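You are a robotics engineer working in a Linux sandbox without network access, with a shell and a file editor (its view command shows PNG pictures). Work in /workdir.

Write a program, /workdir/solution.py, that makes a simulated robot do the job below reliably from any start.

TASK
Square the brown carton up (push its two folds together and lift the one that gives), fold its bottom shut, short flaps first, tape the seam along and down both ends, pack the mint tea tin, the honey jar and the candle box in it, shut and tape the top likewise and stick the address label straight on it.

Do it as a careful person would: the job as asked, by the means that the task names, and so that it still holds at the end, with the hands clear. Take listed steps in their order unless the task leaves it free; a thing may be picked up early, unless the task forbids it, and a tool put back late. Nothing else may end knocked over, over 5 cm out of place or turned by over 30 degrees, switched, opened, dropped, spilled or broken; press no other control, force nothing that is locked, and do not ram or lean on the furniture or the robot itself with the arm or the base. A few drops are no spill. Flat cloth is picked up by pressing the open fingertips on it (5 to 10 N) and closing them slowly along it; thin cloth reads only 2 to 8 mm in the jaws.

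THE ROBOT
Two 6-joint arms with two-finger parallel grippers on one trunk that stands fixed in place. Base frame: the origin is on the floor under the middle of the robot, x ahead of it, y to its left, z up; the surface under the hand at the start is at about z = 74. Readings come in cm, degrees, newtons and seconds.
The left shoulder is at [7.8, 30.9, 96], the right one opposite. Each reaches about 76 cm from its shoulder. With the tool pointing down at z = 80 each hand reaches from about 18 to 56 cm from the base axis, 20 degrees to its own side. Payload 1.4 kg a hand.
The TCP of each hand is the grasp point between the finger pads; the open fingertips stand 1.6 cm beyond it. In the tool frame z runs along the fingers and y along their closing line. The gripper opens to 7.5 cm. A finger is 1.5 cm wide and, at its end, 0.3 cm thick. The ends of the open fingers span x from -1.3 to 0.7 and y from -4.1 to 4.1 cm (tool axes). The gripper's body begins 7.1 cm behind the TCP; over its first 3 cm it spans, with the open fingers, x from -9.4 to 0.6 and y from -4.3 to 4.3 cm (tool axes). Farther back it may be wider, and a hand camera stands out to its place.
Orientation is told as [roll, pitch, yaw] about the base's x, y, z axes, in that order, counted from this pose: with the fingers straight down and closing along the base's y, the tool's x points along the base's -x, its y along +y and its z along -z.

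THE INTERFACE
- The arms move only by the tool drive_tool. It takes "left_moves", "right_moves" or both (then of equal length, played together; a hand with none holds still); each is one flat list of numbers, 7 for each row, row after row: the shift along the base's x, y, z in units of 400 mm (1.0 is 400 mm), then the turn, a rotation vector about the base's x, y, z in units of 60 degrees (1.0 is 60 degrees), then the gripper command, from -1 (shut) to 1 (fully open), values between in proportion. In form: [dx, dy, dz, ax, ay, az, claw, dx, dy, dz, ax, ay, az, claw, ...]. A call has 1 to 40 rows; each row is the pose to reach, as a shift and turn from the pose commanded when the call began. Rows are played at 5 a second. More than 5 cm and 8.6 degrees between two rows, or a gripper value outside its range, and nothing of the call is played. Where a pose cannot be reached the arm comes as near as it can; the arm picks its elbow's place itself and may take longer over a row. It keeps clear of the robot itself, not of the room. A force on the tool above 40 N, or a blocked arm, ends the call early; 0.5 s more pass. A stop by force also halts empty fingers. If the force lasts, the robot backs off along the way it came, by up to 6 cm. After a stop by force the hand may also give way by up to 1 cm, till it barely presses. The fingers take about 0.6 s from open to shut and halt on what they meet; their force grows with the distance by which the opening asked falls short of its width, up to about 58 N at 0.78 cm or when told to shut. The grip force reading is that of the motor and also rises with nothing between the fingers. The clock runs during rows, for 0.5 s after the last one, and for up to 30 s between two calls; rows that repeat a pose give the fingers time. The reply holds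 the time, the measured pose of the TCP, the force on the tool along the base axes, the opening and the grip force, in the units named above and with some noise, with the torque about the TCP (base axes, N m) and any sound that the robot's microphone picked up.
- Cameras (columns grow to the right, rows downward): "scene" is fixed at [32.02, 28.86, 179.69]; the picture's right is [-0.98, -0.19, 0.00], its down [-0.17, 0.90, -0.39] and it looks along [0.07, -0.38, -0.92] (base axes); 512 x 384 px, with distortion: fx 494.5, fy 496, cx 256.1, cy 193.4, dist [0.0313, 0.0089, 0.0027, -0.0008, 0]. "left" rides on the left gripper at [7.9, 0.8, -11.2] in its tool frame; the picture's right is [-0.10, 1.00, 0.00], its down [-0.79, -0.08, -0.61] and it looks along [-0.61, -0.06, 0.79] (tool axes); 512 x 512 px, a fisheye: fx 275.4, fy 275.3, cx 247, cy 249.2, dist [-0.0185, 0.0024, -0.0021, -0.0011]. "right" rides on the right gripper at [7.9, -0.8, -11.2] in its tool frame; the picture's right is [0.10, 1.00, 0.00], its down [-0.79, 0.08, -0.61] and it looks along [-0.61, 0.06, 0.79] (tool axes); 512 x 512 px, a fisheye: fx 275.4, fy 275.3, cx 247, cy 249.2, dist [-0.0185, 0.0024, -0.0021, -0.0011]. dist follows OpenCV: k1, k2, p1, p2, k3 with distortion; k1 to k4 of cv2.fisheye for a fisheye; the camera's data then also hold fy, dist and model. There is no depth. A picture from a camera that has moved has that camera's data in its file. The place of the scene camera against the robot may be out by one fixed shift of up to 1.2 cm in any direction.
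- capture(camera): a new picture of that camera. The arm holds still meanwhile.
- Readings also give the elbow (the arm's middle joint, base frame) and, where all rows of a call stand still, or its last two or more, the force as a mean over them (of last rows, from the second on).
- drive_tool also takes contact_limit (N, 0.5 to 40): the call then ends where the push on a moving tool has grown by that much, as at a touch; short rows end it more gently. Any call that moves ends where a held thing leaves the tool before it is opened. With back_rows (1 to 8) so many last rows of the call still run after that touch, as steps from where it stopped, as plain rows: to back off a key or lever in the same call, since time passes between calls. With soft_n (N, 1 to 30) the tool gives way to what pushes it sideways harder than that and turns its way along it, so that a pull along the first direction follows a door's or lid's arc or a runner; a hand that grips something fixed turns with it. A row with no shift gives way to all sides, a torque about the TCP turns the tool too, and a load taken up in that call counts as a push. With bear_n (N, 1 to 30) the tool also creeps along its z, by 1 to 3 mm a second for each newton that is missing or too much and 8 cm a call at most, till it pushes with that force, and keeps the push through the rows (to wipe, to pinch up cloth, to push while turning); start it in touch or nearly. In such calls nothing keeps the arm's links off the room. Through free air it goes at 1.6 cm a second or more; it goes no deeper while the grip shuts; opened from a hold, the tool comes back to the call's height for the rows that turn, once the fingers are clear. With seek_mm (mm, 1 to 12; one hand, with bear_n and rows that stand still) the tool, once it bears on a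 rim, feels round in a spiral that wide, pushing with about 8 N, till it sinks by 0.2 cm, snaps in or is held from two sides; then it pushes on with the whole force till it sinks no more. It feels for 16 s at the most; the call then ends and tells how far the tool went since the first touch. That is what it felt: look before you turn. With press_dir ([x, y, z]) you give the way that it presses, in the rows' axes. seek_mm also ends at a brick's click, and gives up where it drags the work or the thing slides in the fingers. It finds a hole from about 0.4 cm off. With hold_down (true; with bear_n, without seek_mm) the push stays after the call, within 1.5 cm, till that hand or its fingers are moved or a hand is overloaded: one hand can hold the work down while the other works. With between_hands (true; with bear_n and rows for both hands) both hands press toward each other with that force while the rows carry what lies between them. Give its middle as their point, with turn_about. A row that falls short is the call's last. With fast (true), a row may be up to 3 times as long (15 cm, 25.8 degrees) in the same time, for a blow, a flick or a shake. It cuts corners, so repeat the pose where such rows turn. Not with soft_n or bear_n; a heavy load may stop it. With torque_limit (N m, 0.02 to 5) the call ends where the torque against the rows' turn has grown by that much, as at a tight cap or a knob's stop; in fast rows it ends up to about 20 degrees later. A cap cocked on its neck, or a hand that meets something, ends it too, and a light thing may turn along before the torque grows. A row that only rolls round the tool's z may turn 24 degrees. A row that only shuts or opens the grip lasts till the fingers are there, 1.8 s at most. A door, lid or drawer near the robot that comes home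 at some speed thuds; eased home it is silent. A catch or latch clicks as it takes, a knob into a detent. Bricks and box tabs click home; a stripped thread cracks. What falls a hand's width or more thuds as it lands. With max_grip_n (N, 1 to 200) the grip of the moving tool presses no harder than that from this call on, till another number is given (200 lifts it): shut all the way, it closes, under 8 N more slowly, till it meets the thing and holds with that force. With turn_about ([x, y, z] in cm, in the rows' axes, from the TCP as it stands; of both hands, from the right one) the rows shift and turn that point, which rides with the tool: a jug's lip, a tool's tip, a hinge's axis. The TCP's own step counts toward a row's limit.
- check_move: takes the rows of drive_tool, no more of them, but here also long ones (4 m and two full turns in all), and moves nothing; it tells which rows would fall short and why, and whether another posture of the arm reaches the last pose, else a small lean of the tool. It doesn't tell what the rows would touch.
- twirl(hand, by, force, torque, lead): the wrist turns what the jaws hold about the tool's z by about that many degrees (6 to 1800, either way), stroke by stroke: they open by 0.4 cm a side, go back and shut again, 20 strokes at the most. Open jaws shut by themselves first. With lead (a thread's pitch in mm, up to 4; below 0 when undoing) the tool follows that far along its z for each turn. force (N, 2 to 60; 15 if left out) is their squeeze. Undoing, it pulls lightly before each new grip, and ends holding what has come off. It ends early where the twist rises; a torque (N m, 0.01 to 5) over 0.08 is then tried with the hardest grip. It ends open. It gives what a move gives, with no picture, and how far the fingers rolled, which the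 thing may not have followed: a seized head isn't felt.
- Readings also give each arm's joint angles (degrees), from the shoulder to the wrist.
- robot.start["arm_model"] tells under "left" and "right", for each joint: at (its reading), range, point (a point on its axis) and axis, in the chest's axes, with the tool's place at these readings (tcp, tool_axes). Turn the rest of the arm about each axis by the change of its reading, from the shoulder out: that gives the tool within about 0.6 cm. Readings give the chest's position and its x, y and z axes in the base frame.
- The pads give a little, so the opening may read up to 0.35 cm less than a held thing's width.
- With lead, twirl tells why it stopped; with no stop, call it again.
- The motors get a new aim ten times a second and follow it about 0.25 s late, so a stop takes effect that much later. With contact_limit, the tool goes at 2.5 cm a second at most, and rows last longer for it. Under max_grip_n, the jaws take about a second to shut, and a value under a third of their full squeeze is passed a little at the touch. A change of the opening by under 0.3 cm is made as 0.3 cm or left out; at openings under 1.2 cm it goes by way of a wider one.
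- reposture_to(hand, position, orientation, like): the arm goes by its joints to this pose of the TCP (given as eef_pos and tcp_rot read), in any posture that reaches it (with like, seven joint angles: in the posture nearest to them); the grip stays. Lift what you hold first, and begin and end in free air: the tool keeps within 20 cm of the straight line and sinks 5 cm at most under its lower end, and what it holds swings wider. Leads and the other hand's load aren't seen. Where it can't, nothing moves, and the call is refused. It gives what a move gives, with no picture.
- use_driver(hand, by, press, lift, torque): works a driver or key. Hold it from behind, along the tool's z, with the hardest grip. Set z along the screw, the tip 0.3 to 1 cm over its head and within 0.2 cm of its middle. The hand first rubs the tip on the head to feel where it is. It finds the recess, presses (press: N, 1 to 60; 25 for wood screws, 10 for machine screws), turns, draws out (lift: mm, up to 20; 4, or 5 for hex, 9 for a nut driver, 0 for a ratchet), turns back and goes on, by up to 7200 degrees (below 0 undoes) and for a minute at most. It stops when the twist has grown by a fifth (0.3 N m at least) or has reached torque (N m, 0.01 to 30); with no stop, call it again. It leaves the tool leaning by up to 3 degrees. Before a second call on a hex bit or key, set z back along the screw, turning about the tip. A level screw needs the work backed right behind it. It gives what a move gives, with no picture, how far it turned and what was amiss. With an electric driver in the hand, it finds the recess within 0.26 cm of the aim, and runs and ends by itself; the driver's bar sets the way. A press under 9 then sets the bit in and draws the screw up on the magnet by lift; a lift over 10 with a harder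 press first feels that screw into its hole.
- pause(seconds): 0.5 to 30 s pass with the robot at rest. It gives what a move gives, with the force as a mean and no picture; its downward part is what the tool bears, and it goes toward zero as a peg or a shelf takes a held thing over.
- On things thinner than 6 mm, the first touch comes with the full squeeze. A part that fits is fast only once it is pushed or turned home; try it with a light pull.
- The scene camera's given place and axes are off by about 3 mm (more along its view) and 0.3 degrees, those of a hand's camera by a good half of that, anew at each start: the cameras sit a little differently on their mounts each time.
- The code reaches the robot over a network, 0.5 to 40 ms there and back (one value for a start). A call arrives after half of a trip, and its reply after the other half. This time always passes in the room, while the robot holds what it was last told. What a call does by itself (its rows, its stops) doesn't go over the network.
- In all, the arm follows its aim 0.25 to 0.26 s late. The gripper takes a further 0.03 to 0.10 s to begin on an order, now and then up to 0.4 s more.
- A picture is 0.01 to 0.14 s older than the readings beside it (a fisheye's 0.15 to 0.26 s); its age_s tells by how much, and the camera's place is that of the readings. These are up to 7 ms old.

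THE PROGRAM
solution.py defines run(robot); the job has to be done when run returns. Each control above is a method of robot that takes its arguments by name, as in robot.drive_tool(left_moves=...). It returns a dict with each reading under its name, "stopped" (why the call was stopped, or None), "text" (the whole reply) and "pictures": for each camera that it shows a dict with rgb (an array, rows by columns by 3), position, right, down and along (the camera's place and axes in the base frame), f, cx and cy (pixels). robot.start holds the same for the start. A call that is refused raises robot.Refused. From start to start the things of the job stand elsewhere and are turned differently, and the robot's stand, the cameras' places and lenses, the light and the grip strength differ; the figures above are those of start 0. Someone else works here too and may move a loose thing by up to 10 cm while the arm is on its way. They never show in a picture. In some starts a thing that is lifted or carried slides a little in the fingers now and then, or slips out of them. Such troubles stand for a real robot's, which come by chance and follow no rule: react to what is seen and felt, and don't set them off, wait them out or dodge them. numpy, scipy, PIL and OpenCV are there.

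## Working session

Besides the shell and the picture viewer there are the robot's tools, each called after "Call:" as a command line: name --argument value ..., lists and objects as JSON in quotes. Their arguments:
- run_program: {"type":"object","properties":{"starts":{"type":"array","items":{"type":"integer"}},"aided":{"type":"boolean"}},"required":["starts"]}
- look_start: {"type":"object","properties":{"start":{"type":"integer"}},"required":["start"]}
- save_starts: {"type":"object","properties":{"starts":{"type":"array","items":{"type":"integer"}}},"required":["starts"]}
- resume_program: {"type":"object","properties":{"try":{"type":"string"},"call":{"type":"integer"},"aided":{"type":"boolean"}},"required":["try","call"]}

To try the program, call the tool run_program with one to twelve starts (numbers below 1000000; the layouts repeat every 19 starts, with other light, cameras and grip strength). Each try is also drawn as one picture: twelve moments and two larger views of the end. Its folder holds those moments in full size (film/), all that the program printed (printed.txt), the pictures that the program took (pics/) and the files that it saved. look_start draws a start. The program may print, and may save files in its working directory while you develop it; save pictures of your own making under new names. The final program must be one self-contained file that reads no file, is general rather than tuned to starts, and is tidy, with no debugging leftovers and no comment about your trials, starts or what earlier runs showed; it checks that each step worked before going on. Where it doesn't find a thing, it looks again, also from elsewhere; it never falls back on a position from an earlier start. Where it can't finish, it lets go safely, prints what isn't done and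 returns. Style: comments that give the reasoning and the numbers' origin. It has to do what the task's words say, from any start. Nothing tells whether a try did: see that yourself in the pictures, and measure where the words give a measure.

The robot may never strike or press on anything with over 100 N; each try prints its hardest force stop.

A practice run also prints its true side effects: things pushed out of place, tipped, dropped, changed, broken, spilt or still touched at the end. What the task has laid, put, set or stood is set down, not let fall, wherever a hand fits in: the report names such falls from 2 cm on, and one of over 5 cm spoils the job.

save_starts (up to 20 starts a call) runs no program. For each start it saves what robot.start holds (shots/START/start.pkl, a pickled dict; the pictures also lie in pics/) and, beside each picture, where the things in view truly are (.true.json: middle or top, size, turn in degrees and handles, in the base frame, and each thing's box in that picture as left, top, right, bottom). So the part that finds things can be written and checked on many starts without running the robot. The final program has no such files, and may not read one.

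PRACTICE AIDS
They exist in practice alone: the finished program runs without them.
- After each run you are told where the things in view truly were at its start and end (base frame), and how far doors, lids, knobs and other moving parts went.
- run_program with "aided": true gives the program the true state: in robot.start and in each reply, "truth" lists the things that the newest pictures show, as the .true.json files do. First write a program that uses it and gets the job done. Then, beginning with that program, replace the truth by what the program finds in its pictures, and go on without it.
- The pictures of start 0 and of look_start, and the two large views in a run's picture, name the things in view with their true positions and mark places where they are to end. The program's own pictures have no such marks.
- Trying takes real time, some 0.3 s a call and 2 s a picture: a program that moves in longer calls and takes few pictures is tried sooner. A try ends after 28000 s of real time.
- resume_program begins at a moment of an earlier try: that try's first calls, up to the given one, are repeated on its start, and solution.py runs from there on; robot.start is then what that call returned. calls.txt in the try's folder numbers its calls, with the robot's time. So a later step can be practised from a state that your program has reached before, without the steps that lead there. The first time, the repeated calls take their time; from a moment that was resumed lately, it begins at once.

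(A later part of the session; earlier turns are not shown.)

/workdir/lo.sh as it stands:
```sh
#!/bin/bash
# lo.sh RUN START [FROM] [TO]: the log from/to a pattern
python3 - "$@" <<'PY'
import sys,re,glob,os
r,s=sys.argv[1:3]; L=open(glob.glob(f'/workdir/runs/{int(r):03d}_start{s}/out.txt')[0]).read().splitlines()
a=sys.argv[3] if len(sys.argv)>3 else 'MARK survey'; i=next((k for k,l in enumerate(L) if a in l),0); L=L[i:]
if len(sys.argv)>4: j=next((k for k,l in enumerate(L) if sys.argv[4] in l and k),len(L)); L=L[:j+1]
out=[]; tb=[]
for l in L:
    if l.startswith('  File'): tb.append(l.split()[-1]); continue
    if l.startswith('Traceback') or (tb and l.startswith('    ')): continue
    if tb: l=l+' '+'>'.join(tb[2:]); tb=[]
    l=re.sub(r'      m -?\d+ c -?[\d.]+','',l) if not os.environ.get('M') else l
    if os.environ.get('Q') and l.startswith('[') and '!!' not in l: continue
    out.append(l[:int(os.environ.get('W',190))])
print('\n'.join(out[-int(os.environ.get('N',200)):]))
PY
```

```bash
cd /workdir && for s in 0 4 7 12 18; do echo "== $s"; Q=1 ./lo.sh 92 $s "MARK aside" | grep -v "slack\|tips\|place" | tail -n 11 | cut -c1-170 | awk '!seen[substr($0,1,40)]++'; done
```

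```text
== 0
[141] r 30.6 -22.3 99.7 e -0.0 -0.0 0.0 F -3 -1 -3 | th=43 29.1 -18.9 86.4 y-61 t90 !! None right hand out of reach, approached as far as the arm can: row 14 (row 14: the
[142] r 30.6 -22.5 99.6 e 0.0 -0.0 -0.0 F -3 -2 -2 | th=43 29.1 -18.9 86.4 y-61 t90 !! None right hand out of reach, approached as far as the arm can: row 1 (row 1: the a
[143] r 30.6 -22.5 99.7 e -0.0 0.0 -0.0 F -4 -2 -4 | th=43 29.1 -18.9 86.4 y-61 t90 !! None right hand out of reach, approached as far as the arm can: row 1 (row 1: the a
  !! RETRY right hand out of reach, approached as far as the arm can: row 1 (row 1: the arm would meet the other arm; short by 1.1 cm and 5.0 degrees) ['square_up', 'set_
[144] l 44.7 -21.9 100.7 e -0.0 -0.0 -0.0 F -1 -0 -2 | th=43 29.1 -18.9 86.4 y-61 t90 !! None left hand out of reach, approached as far as the arm can: row 1 (row 1: the 
  !! RETRY left hand out of reach, approached as far as the arm can: row 1 (row 1: the arm would meet the other arm; short by 1.1 cm and 1.0 degrees) ['withdraw', 'back_o
[145] l 44.7 -21.9 100.7 e -0.0 -0.0 -0.0 F -0 1 -1 | th=43 29.1 -18.9 86.4 y-61 t90 !! None left hand out of reach, approached as far as the arm can: row 2 (row 2: the a
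[146] l 44.7 -21.9 100.7 e -0.0 -0.0 -0.0 F -1 2 -0 | th=43 29.1 -18.9 86.4 y-61 t90 !! None left hand out of reach, approached as far as the arm can: row 2 (row 2: the a
<run_path>.Stopped: left hand out of reach, approached as far as the arm can: row 2 (row 2: the arm would meet the other arm; short by 1.5 cm and 2.0 degrees) dev_steps>a
== 4
[149] r 31.4 -14.8 99.9 e 0.0 0.0 0.0 F -4 -1 -3 | th=37 31.2 -13.8 86.4 y-78 t90 !! None right hand out of reach, approached as far as the arm can: row 5 (row 5: the arm
[150] r 31.4 -14.7 100.0 e 0.0 0.0 -0.0 F -3 -2 -2 | th=37 31.2 -13.8 86.4 y-78 t90 !! None right hand out of reach, approached as far as the arm can: row 1 (row 1: the a
[151] r 31.4 -14.7 100.0 e -0.0 0.0 -0.0 F -0 -1 -2 | th=37 31.2 -13.8 86.4 y-78 t90 !! None right hand out of reach, approached as far as the arm can: row 1 (row 1: the 
  !! RETRY right hand out of reach, approached as far as the arm can: row 1 (row 1: the arm would meet the other arm; short by 1.3 cm and 3.0 degrees) ['square_up', 'set_
[152] l 42.3 -20.2 99.6 e 0.0 -0.0 0.0 F 6 -6 2 | th=37 31.2 -13.8 86.4 y-78 t90 !! None left hand out of reach, approached as far as the arm can: row 2 (row 2: the arm w
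  !! RETRY left hand out of reach, approached as far as the arm can: row 2 (row 2: the arm would meet the other arm; short by 0.7 cm and 1.0 degrees) ['withdraw', 'back_o
[153] l 42.3 -20.2 99.6 e 0.0 0.0 0.0 F 6 -7 2 | th=37 31.2 -13.8 86.4 y-78 t90 !! None left hand out of reach, approached as far as the arm can: row 2 (row 2: the arm wo
[154] l 42.3 -20.2 99.6 e 0.0 0.0 0.0 F 6 -6 2 | th=37 31.2 -13.8 86.4 y-78 t90 !! None left hand out of reach, approached as far as the arm can: row 2 (row 2: the arm wo
<run_path>.Stopped: left hand out of reach, approached as far as the arm can: row 2 (row 2: the arm would meet the other arm; short by 1.7 cm and 2.0 degrees) dev_steps>a
== 7
[178] r 29.2 -20.3 99.1 e 0.0 0.0 -0.0 F -3 -2 -3 | th=35 30.5 -13.7 87.0 y-80 t94 !! None right hand out of reach, approached as far as the arm can: row 11 (row 11: the 
[179] r 29.1 -20.4 99.0 e 0.0 0.0 0.0 F -4 -2 -2 | th=35 30.5 -13.7 87.0 y-80 t94 !! None right hand out of reach, approached as far as the arm can: row 1 (row 1: the arm
[180] r 29.4 -19.9 99.4 e 0.0 -0.0 -0.0 F -4 -2 -3 | th=35 30.6 -13.5 87.1 y-81 t94 !! None right hand out of reach, approached as far as the arm can: row 1 (row 1: the a
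  !! RETRY right hand out of reach, approached as far as the arm can: row 1 (row 1: the arm would meet the other arm; short by 0.5 cm and 2.0 degrees) ['square_up', 'set_
[181] l 42.7 -22.1 99.1 e 0.0 -0.0 0.0 F 5 -6 2 | th=35 30.6 -13.5 87.0 y-81 t94 !! None left hand out of reach, approached as far as the arm can: row 2 (row 2: the arm w
  !! RETRY left hand out of reach, approached as far as the arm can: row 2 (row 2: the arm would meet the other arm; short by 1.6 cm and 2.0 degrees) ['withdraw', 'back_o
[182] l 42.7 -22.2 99.1 e 0.0 -0.0 -0.0 F 4 -7 3 | th=35 30.6 -13.5 87.0 y-81 t94 !! None left hand out of reach, approached as far as the arm can: row 2 (row 2: the arm 
[183] l 42.7 -22.2 99.1 e 0.0 -0.0 -0.0 F 5 -7 1 | th=35 30.6 -13.5 87.0 y-81 t94 !! None left hand out of reach, approached as far as the arm can: row 2 (row 2: the arm 
<run_path>.Stopped: left hand out of reach, approached as far as the arm can: row 2 (row 2: the arm would meet the other arm; short by 2.0 cm and 2.0 degrees) dev_steps>a
== 12
[142] r 30.8 -18.3 100.3 e 0.0 0.0 -0.0 F -4 -2 -4 | th=40 31.2 -17.7 86.4 y-58 t90 !! None right hand out of reach, approached as far as the arm can: row 1 (row 1: the a
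  !! RETRY right hand out of reach, approached as far as the arm can: row 1 (row 1: the arm would meet the other arm; short by 0.9 cm and 6.0 degrees) ['square_up', 'set_
  !! RETRY the right arm cannot reach [ 29. -20. 104.] ['withdraw', 'back_off', 'move', 'follow']
  hand shear left [ 2.7 54.6  0.7  3.5] 8
  hand shear right [ 0.4 -4.5 -0.6  3.5] 2
[148] r 32.6 -19.3 99.9 e -0.0 -0.0 0.0 F -3 -1 -3 | th=40 31.2 -17.7 86.4 y-58 t90 !! None right hand out of reach, approached as far as the arm can: row 9 (row 9: the a
[149] r 32.6 -19.3 99.9 e 0.0 -0.0 0.0 F -3 -1 -2 | th=40 31.2 -17.7 86.4 y-58 t90 !! None right hand out of reach, approached as far as the arm can: row 1 (row 1: the ar
[150] r 32.6 -19.3 99.9 e 0.0 -0.0 0.0 F -3 -2 -3 | th=40 31.2 -17.7 86.4 y-58 t90 !! None right hand out of reach, approached as far as the arm can: row 1 (row 1: the ar
<run_path>.Stopped: right hand out of reach, approached as far as the arm can: row 1 (row 1: the arm would meet the other arm; short by 2.0 cm and 2.0 degrees) dev_steps>
== 18
[139] r 31.1 -21.1 99.3 e 0.0 -0.0 -0.0 F -3 -1 -2 | th=37 30.7 -19.1 86.4 y-57 t90 !! None right hand out of reach, approached as far as the arm can: row 1 (row 1: the a
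  !! RETRY right hand out of reach, approached as far as the arm can: row 1 (row 1: the arm would meet the other arm; short by 2.0 cm and 6.0 degrees) ['square_up', 'set_
  !! RETRY the right arm cannot reach [ 33. -23. 103.] ['withdraw', 'back_off', 'move', 'follow']
  hand shear left [ 2.9 55.   0.7  3.5] 9
  hand shear right [ 0.8 -5.1 -0.3  3.5] 3
[146] r 31.2 -23.3 99.6 e 0.0 -0.0 0.0 F -2 -2 -2 | th=37 30.7 -19.1 86.4 y-57 t90 !! None right hand out of reach, approached as far as the arm can: row 8 (row 8: the ar
[147] r 31.1 -23.3 99.6 e 0.0 -0.0 0.0 F -4 -2 -3 | th=37 30.7 -19.1 86.4 y-57 t90 !! None right hand out of reach, approached as far as the arm can: row 1 (row 1: the ar
[148] r 31.1 -23.3 99.6 e 0.0 -0.0 0.0 F -2 -1 -3 | th=37 30.7 -19.1 86.4 y-57 t90 !! None right hand out of reach, approached as far as the arm can: row 1 (row 1: the ar
<run_path>.Trouble: the right arm cannot reach [ 31. -23. 102.] dev_steps>attempt>attempt>withdraw>back_off>move>follow
```

```bash
cd /workdir && Q=1 W=170 N=400 ./lo.sh 92 5 "MARK square" | grep -v "place\|hand" | head -32
```

```text
MARK square call 162 cpu 24 clock None
  tips left cost 85 [[0.16, -0.62, -0.77], [0.11, -0.33, -0.94]]
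  tips right cost 56 [[0.35, 0.68, -0.64], [0.11, 0.33, -0.94]]
  tips left cost 83 [[0.28, -0.2, -0.94], [0.28, -0.2, -0.94]]
  tips right cost 44 [[0.35, 0.68, -0.64], [0.11, 0.33, -0.94]]
  LOOK carton 37.8 -22.6 -61.2 skew 88 moved 0.2 0.5 -2.3 score 0.42 err -0.5 -0.1 0.0 -2.2
  FLAPS left 99 (0.64) right 94 (0.57) | true fb=-15 Bb=-13 lb=98 rb=98 th=87 31.3 -27.0 86.4 y-59 t90
  tips right cost 34 [[0.65, 0.57, -0.5], [0.65, 0.57, -0.5]]
  tips left cost 10 [[-0.1, -0.98, -0.17], [0.1, -0.86, -0.5]]
  tips right cost 4 [[0.33, 0.37, -0.87], [0.33, 0.37, -0.87]]
  tips left cost 6 [[-0.0, -0.94, -0.34], [0.16, -0.75, -0.64]]
  LOOK carton 30.7 -26.4 -52.4 skew 86 moved -7.1 -3.8 8.8 score 0.30 err -0.4 -0.0 0.0 -0.4
  FLAPS near 36 (0.43) far -2 (0.52) | true fb=34 rb=96 lb=89 Bt=2 th=87 24.8 -31.7 86.4 y-52 t90
  tips right cost 33 [[0.52, 0.56, -0.64], [0.59, 0.73, -0.34]]
  tips left cost 2 [[-0.1, -0.86, -0.5], [-0.1, -0.86, -0.5]]
  tips right cost 1 [[0.28, 0.2, -0.94], [0.28, 0.2, -0.94]]
  tips left cost 2 [[-0.1, -0.86, -0.5], [-0.1, -0.86, -0.5]]
  LOOK carton 26.0 -31.2 -77.1 skew 91 moved -4.7 -4.7 -24.7 score 0.36 err -0.2 0.0 0.2 -0.1
  FLAPS near 33 (0.45) far 6 (0.49) | true fb=36 rb=95 Bb=3 lb=89 th=92 18.7 -34.1 85.8 y-77 t87
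  tips right cost 40 [[0.46, 0.2, -0.87], [0.35, 0.54, -0.77]]
  tips left cost 13 [[-0.0, -0.94, -0.34], [0.1, -0.86, -0.5]]
  tips right cost 4 [[0.46, 0.2, -0.87], [0.33, 0.37, -0.87]]
  tips left cost 10 [[-0.0, -0.94, -0.34], [0.1, -0.86, -0.5]]
  LOOK carton 28.9 -32.0 -78.3 skew 91 moved 2.8 -0.8 -1.1 score 0.38 err -0.1 -0.5 0.2 0.7
  LOOK carton 28.3 -32.1 -76.6 skew 91 moved -0.6 -0.1 1.7 score 0.30 err -0.7 -0.5 0.2 2.4
  LOOK carton 37.1 -20.4 -59.8 skew 90 moved 0.2 0.5 -1.5 score 0.42 (0.42) err 0.1 -0.0 0.0 -1.8
  tips right cost 32 [[0.59, 0.73, -0.34], [0.59, 0.73, -0.34]]
  tips left cost 5 [[0.1, -0.86, -0.5], [0.1, -0.86, -0.5]]
  tips right cost 3 [[0.11, 0.33, -0.94], [0.11, 0.33, -0.94]]
  tips left cost 5 [[0.1, -0.86, -0.5], [-0.1, -0.86, -0.5]]
  LOOK carton 31.7 -23.5 -53.3 skew 88 moved -5.4 -3.1 6.5 score 0.28 err -0.3 -0.1 0.0 -0.3
  FLAPS near 42 (0.44) far 2 (0.41) | true fb=41 rb=95 Bb=3 lb=89 th=87 25.5 -28.5 86.4 y-53 t90
```

```bash
cd /workdir && wc -l p/*.py && cat p/i_square.py
```

```text
   217 p/a_base.py
   262 p/b_robot.py
   297 p/c_plan.py
    92 p/d_calib.py
   170 p/e_things.py
   153 p/f_see.py
   166 p/g_bench.py
    91 p/h_gun.py
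   292 p/i_square.py
   115 p/j_flaps.py
   113 p/k_tape.py
    86 p/l_pack.py
    68 p/m_label.py
    51 p/n_run.py
    70 p/z_dev.py
  2243 total
# ---------------------------------------------------------------- squaring the carton up

def flat_place(bench):
    """Where the flat carton leaves room for a leaning hand at each fold, and far enough out to be taken by a flap."""
    flat = bench.carton
    outline = rectangle(0, 0, 0, LENGTH + WIDTH, HEIGHT + 2 * FLAP, 4)[:, 0]
    hands = grid([-26.5, -23, 21], [-6, -2, 2, 6], [5])
    wish = (np.clip(flat.x, 39, 43), np.clip(flat.y, -26, -20), np.clip(flat.yaw, -90, -78))
    gun = bench.things.pop(GUN.name)
    place = bench.best_place(flat, wish, (2, 4, 6), np.vstack([balls(outline, 1.5), balls(hands, 3.5)]))
    bench.note(gun)
    return place


def fold_points(carton, skew):
    """Fingertip points: at the lower left crease, and beside the upper right one when the walls stand at this angle.

    The flat carton gives at 15 to 25 N if the right finger bears on the upper board of its fold. On the lower one it locks.
    """
    R = rz(carton.yaw)
    crease = vec(carton.x, carton.y, TABLE) + R @ X * (LENGTH - WIDTH * cos(carton.skew)) / 2
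    height = WIDTH * sin(skew) - np.interp(skew, (FLAT, 30), (0.4, 1.7))
    return crease + R @ vec(-LENGTH - 0.25, 0, 0.1), crease + R @ vec(0.45 + WIDTH * cos(skew), 0, height)


def open_carton(bench):
    """Slides the carton into the open between the fingers, pushes its folds together and lifts the right one."""
    if bench.carton.skew > 33:
        return
    rig, left, right = bench.rig, bench.left, bench.right
    place, force = flat_place(bench), min(25 + 2 * bench.failures, 29)
    # The stages, at keys 0 to 2: as it lies, at its new place, and open as far as the left finger lets it.
    start = bench.carton.skew if bench.carton.skew > 10 else FLAT
    skews = (start, start, 102)

    def state(key):
        share, now = min(key, 1), bench.carton
        return replace(now, **{name: getattr(now, name) * (1 - share) + getattr(place, name) * share for name in ('x', 'y', 'yaw')})

    def rotations(*leans):
        """The fingers' flat side toward the fold, with a lean from leans[key]."""
        def choose(key):
            along, out, flip = grid(range(-30, 31, 5), leans[key], (0, 180)).T
            return rz(state(key).yaw) @ rx(along) @ ry(out) @ rz(90 + flip) @ DOWN
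        return choose

    # The left finger leans out of the rising wall's way. The right one stands upright: its wedge then meets the upper board.
    choices = {left: rotations((-4, -10, -16, -22, -28), (-30,), (-39,)), right: rotations((-4, 1), (1,), (6,))}
    paths = {arm: lambda key, i=i: fold_points(state(key), np.interp(key, range(3), skews))[i] for i, arm in ((1, right), (0, left))}
    things = Space(BODY + boxes_of(bench.others('carton')), [TABLE_TOP])
    poses, level = {}, {left: 0, right: 0}

    def pose(arm, key, out=0.0, up=0.0, squeeze=0.0):
        p, R = poses[arm](key)
        inward = rz(state(key).yaw) @ X * arm.side
        # The left finger is kept on the table, or it rides up over the thin fold.
        return p - inward * out + Z * (up + level[arm]), R, inward * squeeze + (inward * 2 - Z * 4) * (arm is left and up == 0)

    def hover(_):
        poses.update(plan_tips(rig, paths, range(3), lambda arm, key: things, choices, stiff=6))
        return {arm: pose(arm, 0, out=1, up=6)[:2] for arm in paths}

    def go(keys, squeezes, **options):
        rig.follow({arm: [pose(arm, key, squeeze=push) for key, push in np.broadcast(keys, squeezes)] for arm in paths}, **options)

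    def swing(*angles):
        """The squeeze that holds the carton open falls as it opens, as in a toggle. Returns how much closer the fingers have come than planned."""
        angles = np.concatenate([np.linspace(a, b, 2 + int(abs(b - a) / 3)) for a, b in zip(angles, angles[1:])])
        keys = np.interp(angles, skews[1:], (1, 2))
        go(keys, np.interp(angles, (FLAT, 10, 14, 22, 30, 45, 60, 72), (14, force, force - 2, 17, 11, 6, 3.5, 2)) if start == FLAT else 3)
        return slack()

    def slack():
        print('  slack', '%.1f' % ((left.lag - right.lag) @ rz(place.yaw) @ X))  # DEV
        return (left.lag - right.lag) @ rz(place.yaw) @ X

    bench.approach('carton', hover, gap=0)
    rig.follow({arm: [pose(arm, 0, out=1, up=1.5), pose(arm, 0, out=1, up=0.2), pose(arm, 0, out=1)] for arm in paths})
    if start == FLAT:
        # The fold is only 0.8 cm thick, so the right finger feels for the table. After a failure it stays lower.
        rig.move(right, (*pose(right, 0, out=1, up=-0.5)[:2], -3 * Z), hold=3)
        level[right] = np.clip(right.lag[2], -0.7, 0.7) - 0.3 * (bench.failures % 2)
        print('  level %.1f' % right.lag[2])  # DEV
    for keys in ((0, 0, 0), np.linspace(0, 1, 9)):
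        go(keys, 5 if start == FLAT else 2, step=0.6)
        if slack() > 3:
            raise Trouble("a finger slipped off the carton's fold")
    opened = replace(bench.note(place), skew=50).slid(WIDTH / 2 * (cos(50) - cos(start)))
    bench.doubts = [opened]
    if start == FLAT:
        go(1, (8, 11, 14))
    # Where the carton has only tilted up, flat as it was, the fingers stay too far apart.
    if swing(*np.arange(start, 14, 1.5), max(start, 45)) < -1.2:
        go(np.linspace(1.4, 1, 12), 6)
        rig.follow({arm: [pose(arm, 1, out=2, up=1)] for arm in paths})
        raise Trouble('the carton does not open')
    swing(45, skews[2])
    rig.robot.pause(seconds=8)
    last = np.interp(44, skews[1:], (1, 2))
    go(np.linspace(2, last, 12), 0)
    rig.move(left, pose(left, last, out=1.5, up=1.5))
    park(rig, left, bench.space('carton').plus(opened.boxes()))
    # Right before the shoulder its flap is hard to reach, so it is pushed into the room that the left hand has left.
    far = 0
    while opened.slid(-far).y < -21 and box_distance(opened.slid(-far).edges()[0], things.things).min() > 3.5:
        far += 1
    bench.doubts = [opened.slid(-far)]
    rig.move(right, pose(right, last, out=-far), pose(right, last, out=3 - far))
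    if bench.settle_doubt(skew=14).skew < 33:
        raise Trouble('the carton does not stay open')


def pinch(carton, name, x, bend=0, back=0):
    """A pose with a flap between the jaws, or that far back from there, the hand bent against the flap by this angle.

    x: offset along the hinge, the hand's turn in the flap's plane, a half turn about the fingers, and the grip's depth.
    """
    hinge, out, _ = carton.flap(name, getattr(carton, name))
    _, up, fold = carton.flap(name, getattr(carton, name) + bend)
    along = np.cross(fold, up)
    R = np.stack([along, fold, up], -1) @ ry(x[..., 1]) @ rz(180 * (x[..., 2] > 0)) @ DOWN
    return hinge + along * x[..., :1] + out * (FLAP - x[..., 3:4]) + unit(out + 2 * up) * back, R


def take_flaps(rig, poses):
    """Shuts the jaws of each arm on a flap. poses(back): {arm: pose}."""
    rig.follow({arm: [poses(6)[arm], pose] for arm, pose in poses(0).items()})
    if max(norm(arm.lag) for arm in poses(0)) > 1.8:
        raise Trouble("a finger met the edge of the carton's flap")
    for arm in poses(0):
        arm.grip = 0
    rig.follow({arm: [pose] for arm, pose in poses(0).items()}, hold=6, max_grip_n=30)
    if min(arm.gap for arm in poses(0)) < 0.15:
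        raise Trouble("the fingers missed the carton's flap")


def shear(bench, held):
    """Each hand takes a long flap of the standing carton, and they move past each other till the walls meet at this angle.

    The flaps are bent outward meanwhile, which clears the way for the short ones.
    """
    rig, plans, names = bench.rig, {}, {bench.left: 'far', bench.right: 'near'}

    def spread(skew, angle=-30):
        return replace(bench.carton, skew=skew, near=angle, far=angle)

    def poses(carton, back=0):
        return {arm: pinch(carton, names[arm], x, 0, back) for arm, x in plans.items()}

    def hover(carton):
        for arm, name in names.items():
            def cost(x):
                total = norm(x[:, :2] / (3, 20)) ** 2 + 3 * (3.5 - x[:, 3])
                for now, back in ((carton, 0), (carton, 6), (spread(held), 0), (spread(90, rest_angle(-30)), 6)):
                    total = posture_cost(arm, *pinch(now, name, x, 0, back), 4.5, bench.space('carton').plus(work=now.boxes()[4:6]), total, 1.5, 100)
                return total

            plans[arm], least = search(cost, (-6, -55, -1, 2.2), (6, 55, 1, 3.5), 800, 3)
            cost(plans[arm][None]); print('  hand shear', arm.name, plans[arm], '%.0f' % least)  # DEV
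        return poses(carton, 6)

    def go(cartons, back=0, **options):
        rig.follow({arm: [poses(carton, back)[arm] for carton in cartons] for arm in plans}, **options)

    carton = bench.approach('carton', hover, gap=4.5, skew=4)
    take_flaps(rig, lambda back: poses(carton, back))
    go([spread(carton.skew)])
    go([spread(skew) for skew in np.linspace(carton.skew, held, 2 + int(abs(held - carton.skew) / 5))], hold=6, steer=rig.arms)
    rig.robot.pause(seconds=8)
    for arm in rig.arms:
        arm.trim = np.zeros(6)
    after = spread(90, rest_angle(-30) + 1)
    go([spread(skew) for skew in np.linspace(held, 90, 10)] + [after])
    for arm in rig.arms:
        arm.grip = 3.5
    go([after], hold=3)
    go([after], 6, step=1.5)
    return bench.look(after, *rig.arms, aim=True, skew=14)


def set_square(bench):
    """Card springs back by a third, so the creases have to be held at about 140 degrees to stay square."""
    held = 142
    for _ in range(4):
        if abs(bench.carton.skew - 90) < 4:
            return
        before = bench.carton.skew
        skew = shear(bench, held if before < 90 else 65).skew
        held = min(held + (90 - skew) / 0.62, 155)
    raise Trouble('the carton does not stay square')


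# ---------------------------------------------------------------- turning it over

def best_hand(bench, cost, low, high, what):
    """The arm and the parameters with the least cost(arm, rows of parameters)."""
    plans = {arm: search(lambda x: cost(arm, x), low, high, 700, 4) for arm in bench.rig.arms}
    arm = min(plans, key=lambda arm: plans[arm][1])
    cost(arm, plans[arm][0][None]); print('  hand', what, arm.name, plans[arm][0], '(%.0f) %.0f' % (plans[bench.rig.other(arm)][1], plans[arm][1]))  # DEV
    if plans[arm][1] > 150:
        raise Trouble(f'neither hand can {what}')
    return arm, plans[arm][0]


def stand_up(bench, place):
    """Takes the carton by its far long flap, the upper one as it lies, and stands it at this place with that end up."""
    rig, plan, now = bench.rig, [], bench.carton
    if not now.lying and norm((now.x - place.x, now.y - place.y)) < 3.5 and abs(now.yaw - place.yaw) < 7:
        return

    def state(carton, share):
        fields = {name: getattr(carton, name) * (1 - share) + getattr(place, name) * share for name in ('x', 'y', 'yaw', 'lying')}
        return replace(carton, **fields)

    def pose(carton, x, share, bent=1, back=0):
        """x[4] and x[5]: the flap's bend as the carton lies and as it stands, which spares the wrist its extremes."""
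        carton = state(carton, share)
        bend = x[..., 5] * (1 - carton.lying) - x[..., 4] * carton.lying - carton.far
        return pinch(replace(carton, far=carton.far + bend * bent), 'far', x, bend * (1 - bent), back)

    def hover(carton):
        def cost(arm, x):
            space = bench.space('carton').beside(rig.other(arm))
            # Held beside its centre of mass, the carton would turn in the jaws.
            total = norm((x[:, [0, 1, 4, 5]] - (WIDTH / 2 * cos(carton.skew), 0, 0, 0)) / (2, 25, 14, 6)) ** 2 + 2 * (3.5 - x[:, 3])
            for share, up, back in (0, 0, 0), (0, 0, 6), (1, 0, 0), (1, 0, 6), (0.25, 4, 0), (0.5, 4, 0), (0.75, 4, 0), (1, 4, 0):
                p, R = pose(carton, x, share, share > 0, back)
                total = posture_cost(arm, p + up * Z, R, 4, space.plus(work=() if up else state(carton, share).boxes()[:7]), total, 1.5)
            return total

        plan[:] = arm, x = best_hand(bench, cost, (-6, -50, -1, 2.4, 5, 0), (7, 50, 1, 3.5, 48, 15), 'stand the carton up')
        return {arm: pose(carton, x, 0, 0, 6)}

    for arm in rig.arms:
        park(rig, arm, bench.space())
    carton = bench.approach('carton', hover, gap=6)
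    arm, x = plan
    take_flaps(rig, lambda back: {arm: pose(carton, x, 0, 0, back)})
    bench.doubts = [state(carton, 1)]
    carry = [pose(carton, x, share) for share in np.linspace(0, 1, 10)]
    rig.move(arm, *[(p + Z * min(4, 2 + i), R) for i, (p, R) in enumerate(carry)], step=1.5)
    rig.settle(arm)
    rig.move(arm, carry[-1], step=0.6, hold=2)
    rig.jaws(arm, 3)
    rig.move(arm, pose(carton, x, 1, 1, 6), step=1.5)
    if bench.settle_doubt(skew=8).lying:
        raise Trouble('the carton does not stand')


def tip_over(bench):
    """Tips the carton off its open flaps and onto its far wall, by pressing on its taped bottom near that edge.

    At about 30 degrees the flaps slip back on the table, so it lies down almost in place.
    """
    rig, plan = bench.rig, []
    if bench.carton.under:
        return

    def press(carton, x, angle):
        """x: offset along the edge, the hand's lean along the edge and across it, and a half turn.

        The fingers' flat side faces the way it falls, and guides it down.
        """
        lever = rx(-angle) @ vec(0, -1.3, HEIGHT + FLAP + 0.1)
        point = carton.at(0, WIDTH / 2 + 0.2, -HEIGHT / 2 - FLAP) + (lever + x[..., :1] * X) @ carton.R.T
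        R = carton.R @ rx(x[..., 2] * angle / 35) @ ry(x[..., 1]) @ rz(180 * (x[..., 3] > 0)) @ DOWN
        return *tip_at(point, R), carton.R @ unit(lever) * (angle / 12 - 5)

    def hover(carton):
        def cost(arm, x):
            space = bench.space('carton').beside(rig.other(arm))
            total = norm(x[:, :3] / (2, 30, 5)) ** 2
            for angle, up in ((0, 0), (0, 3), (18, 0), (35, 0), (35, 5)):
                pose = raised(press(carton, x, angle), up)
                total = posture_cost(arm, *pose, 0, space.plus(work=() if angle else carton.boxes()), total, 1.5, keep=100)
            return total

        plan[:] = arm, x = best_hand(bench, cost, (-5, -45, -10, -1), (5, 45, 25, 1), 'tip the carton over')
        return {arm: raised(press(carton, x, 0), 3)}

    for arm in rig.arms:
        park(rig, arm, bench.space())
    carton = bench.approach('carton', hover, gap=0)
    arm, x = plan
    rig.move(arm, raised(press(carton, x, 0), 2))
    rig.settle(arm)
    # Once it lies, the open end counts as the upper one.
    bench.doubts = [Carton(*carton.at(0, 8, 0)[:2], carton.yaw, under=90, lying=1)]
    rig.move(arm, press(carton, x, 0)[:2], *[press(carton, x, angle) for angle in range(36)], hold=10)
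    rig.move(arm, raised(press(carton, x, 35), 5), step=0.6)
    if not bench.settle_doubt(skew=6).lying:
        raise Trouble('the carton does not tip over')
```

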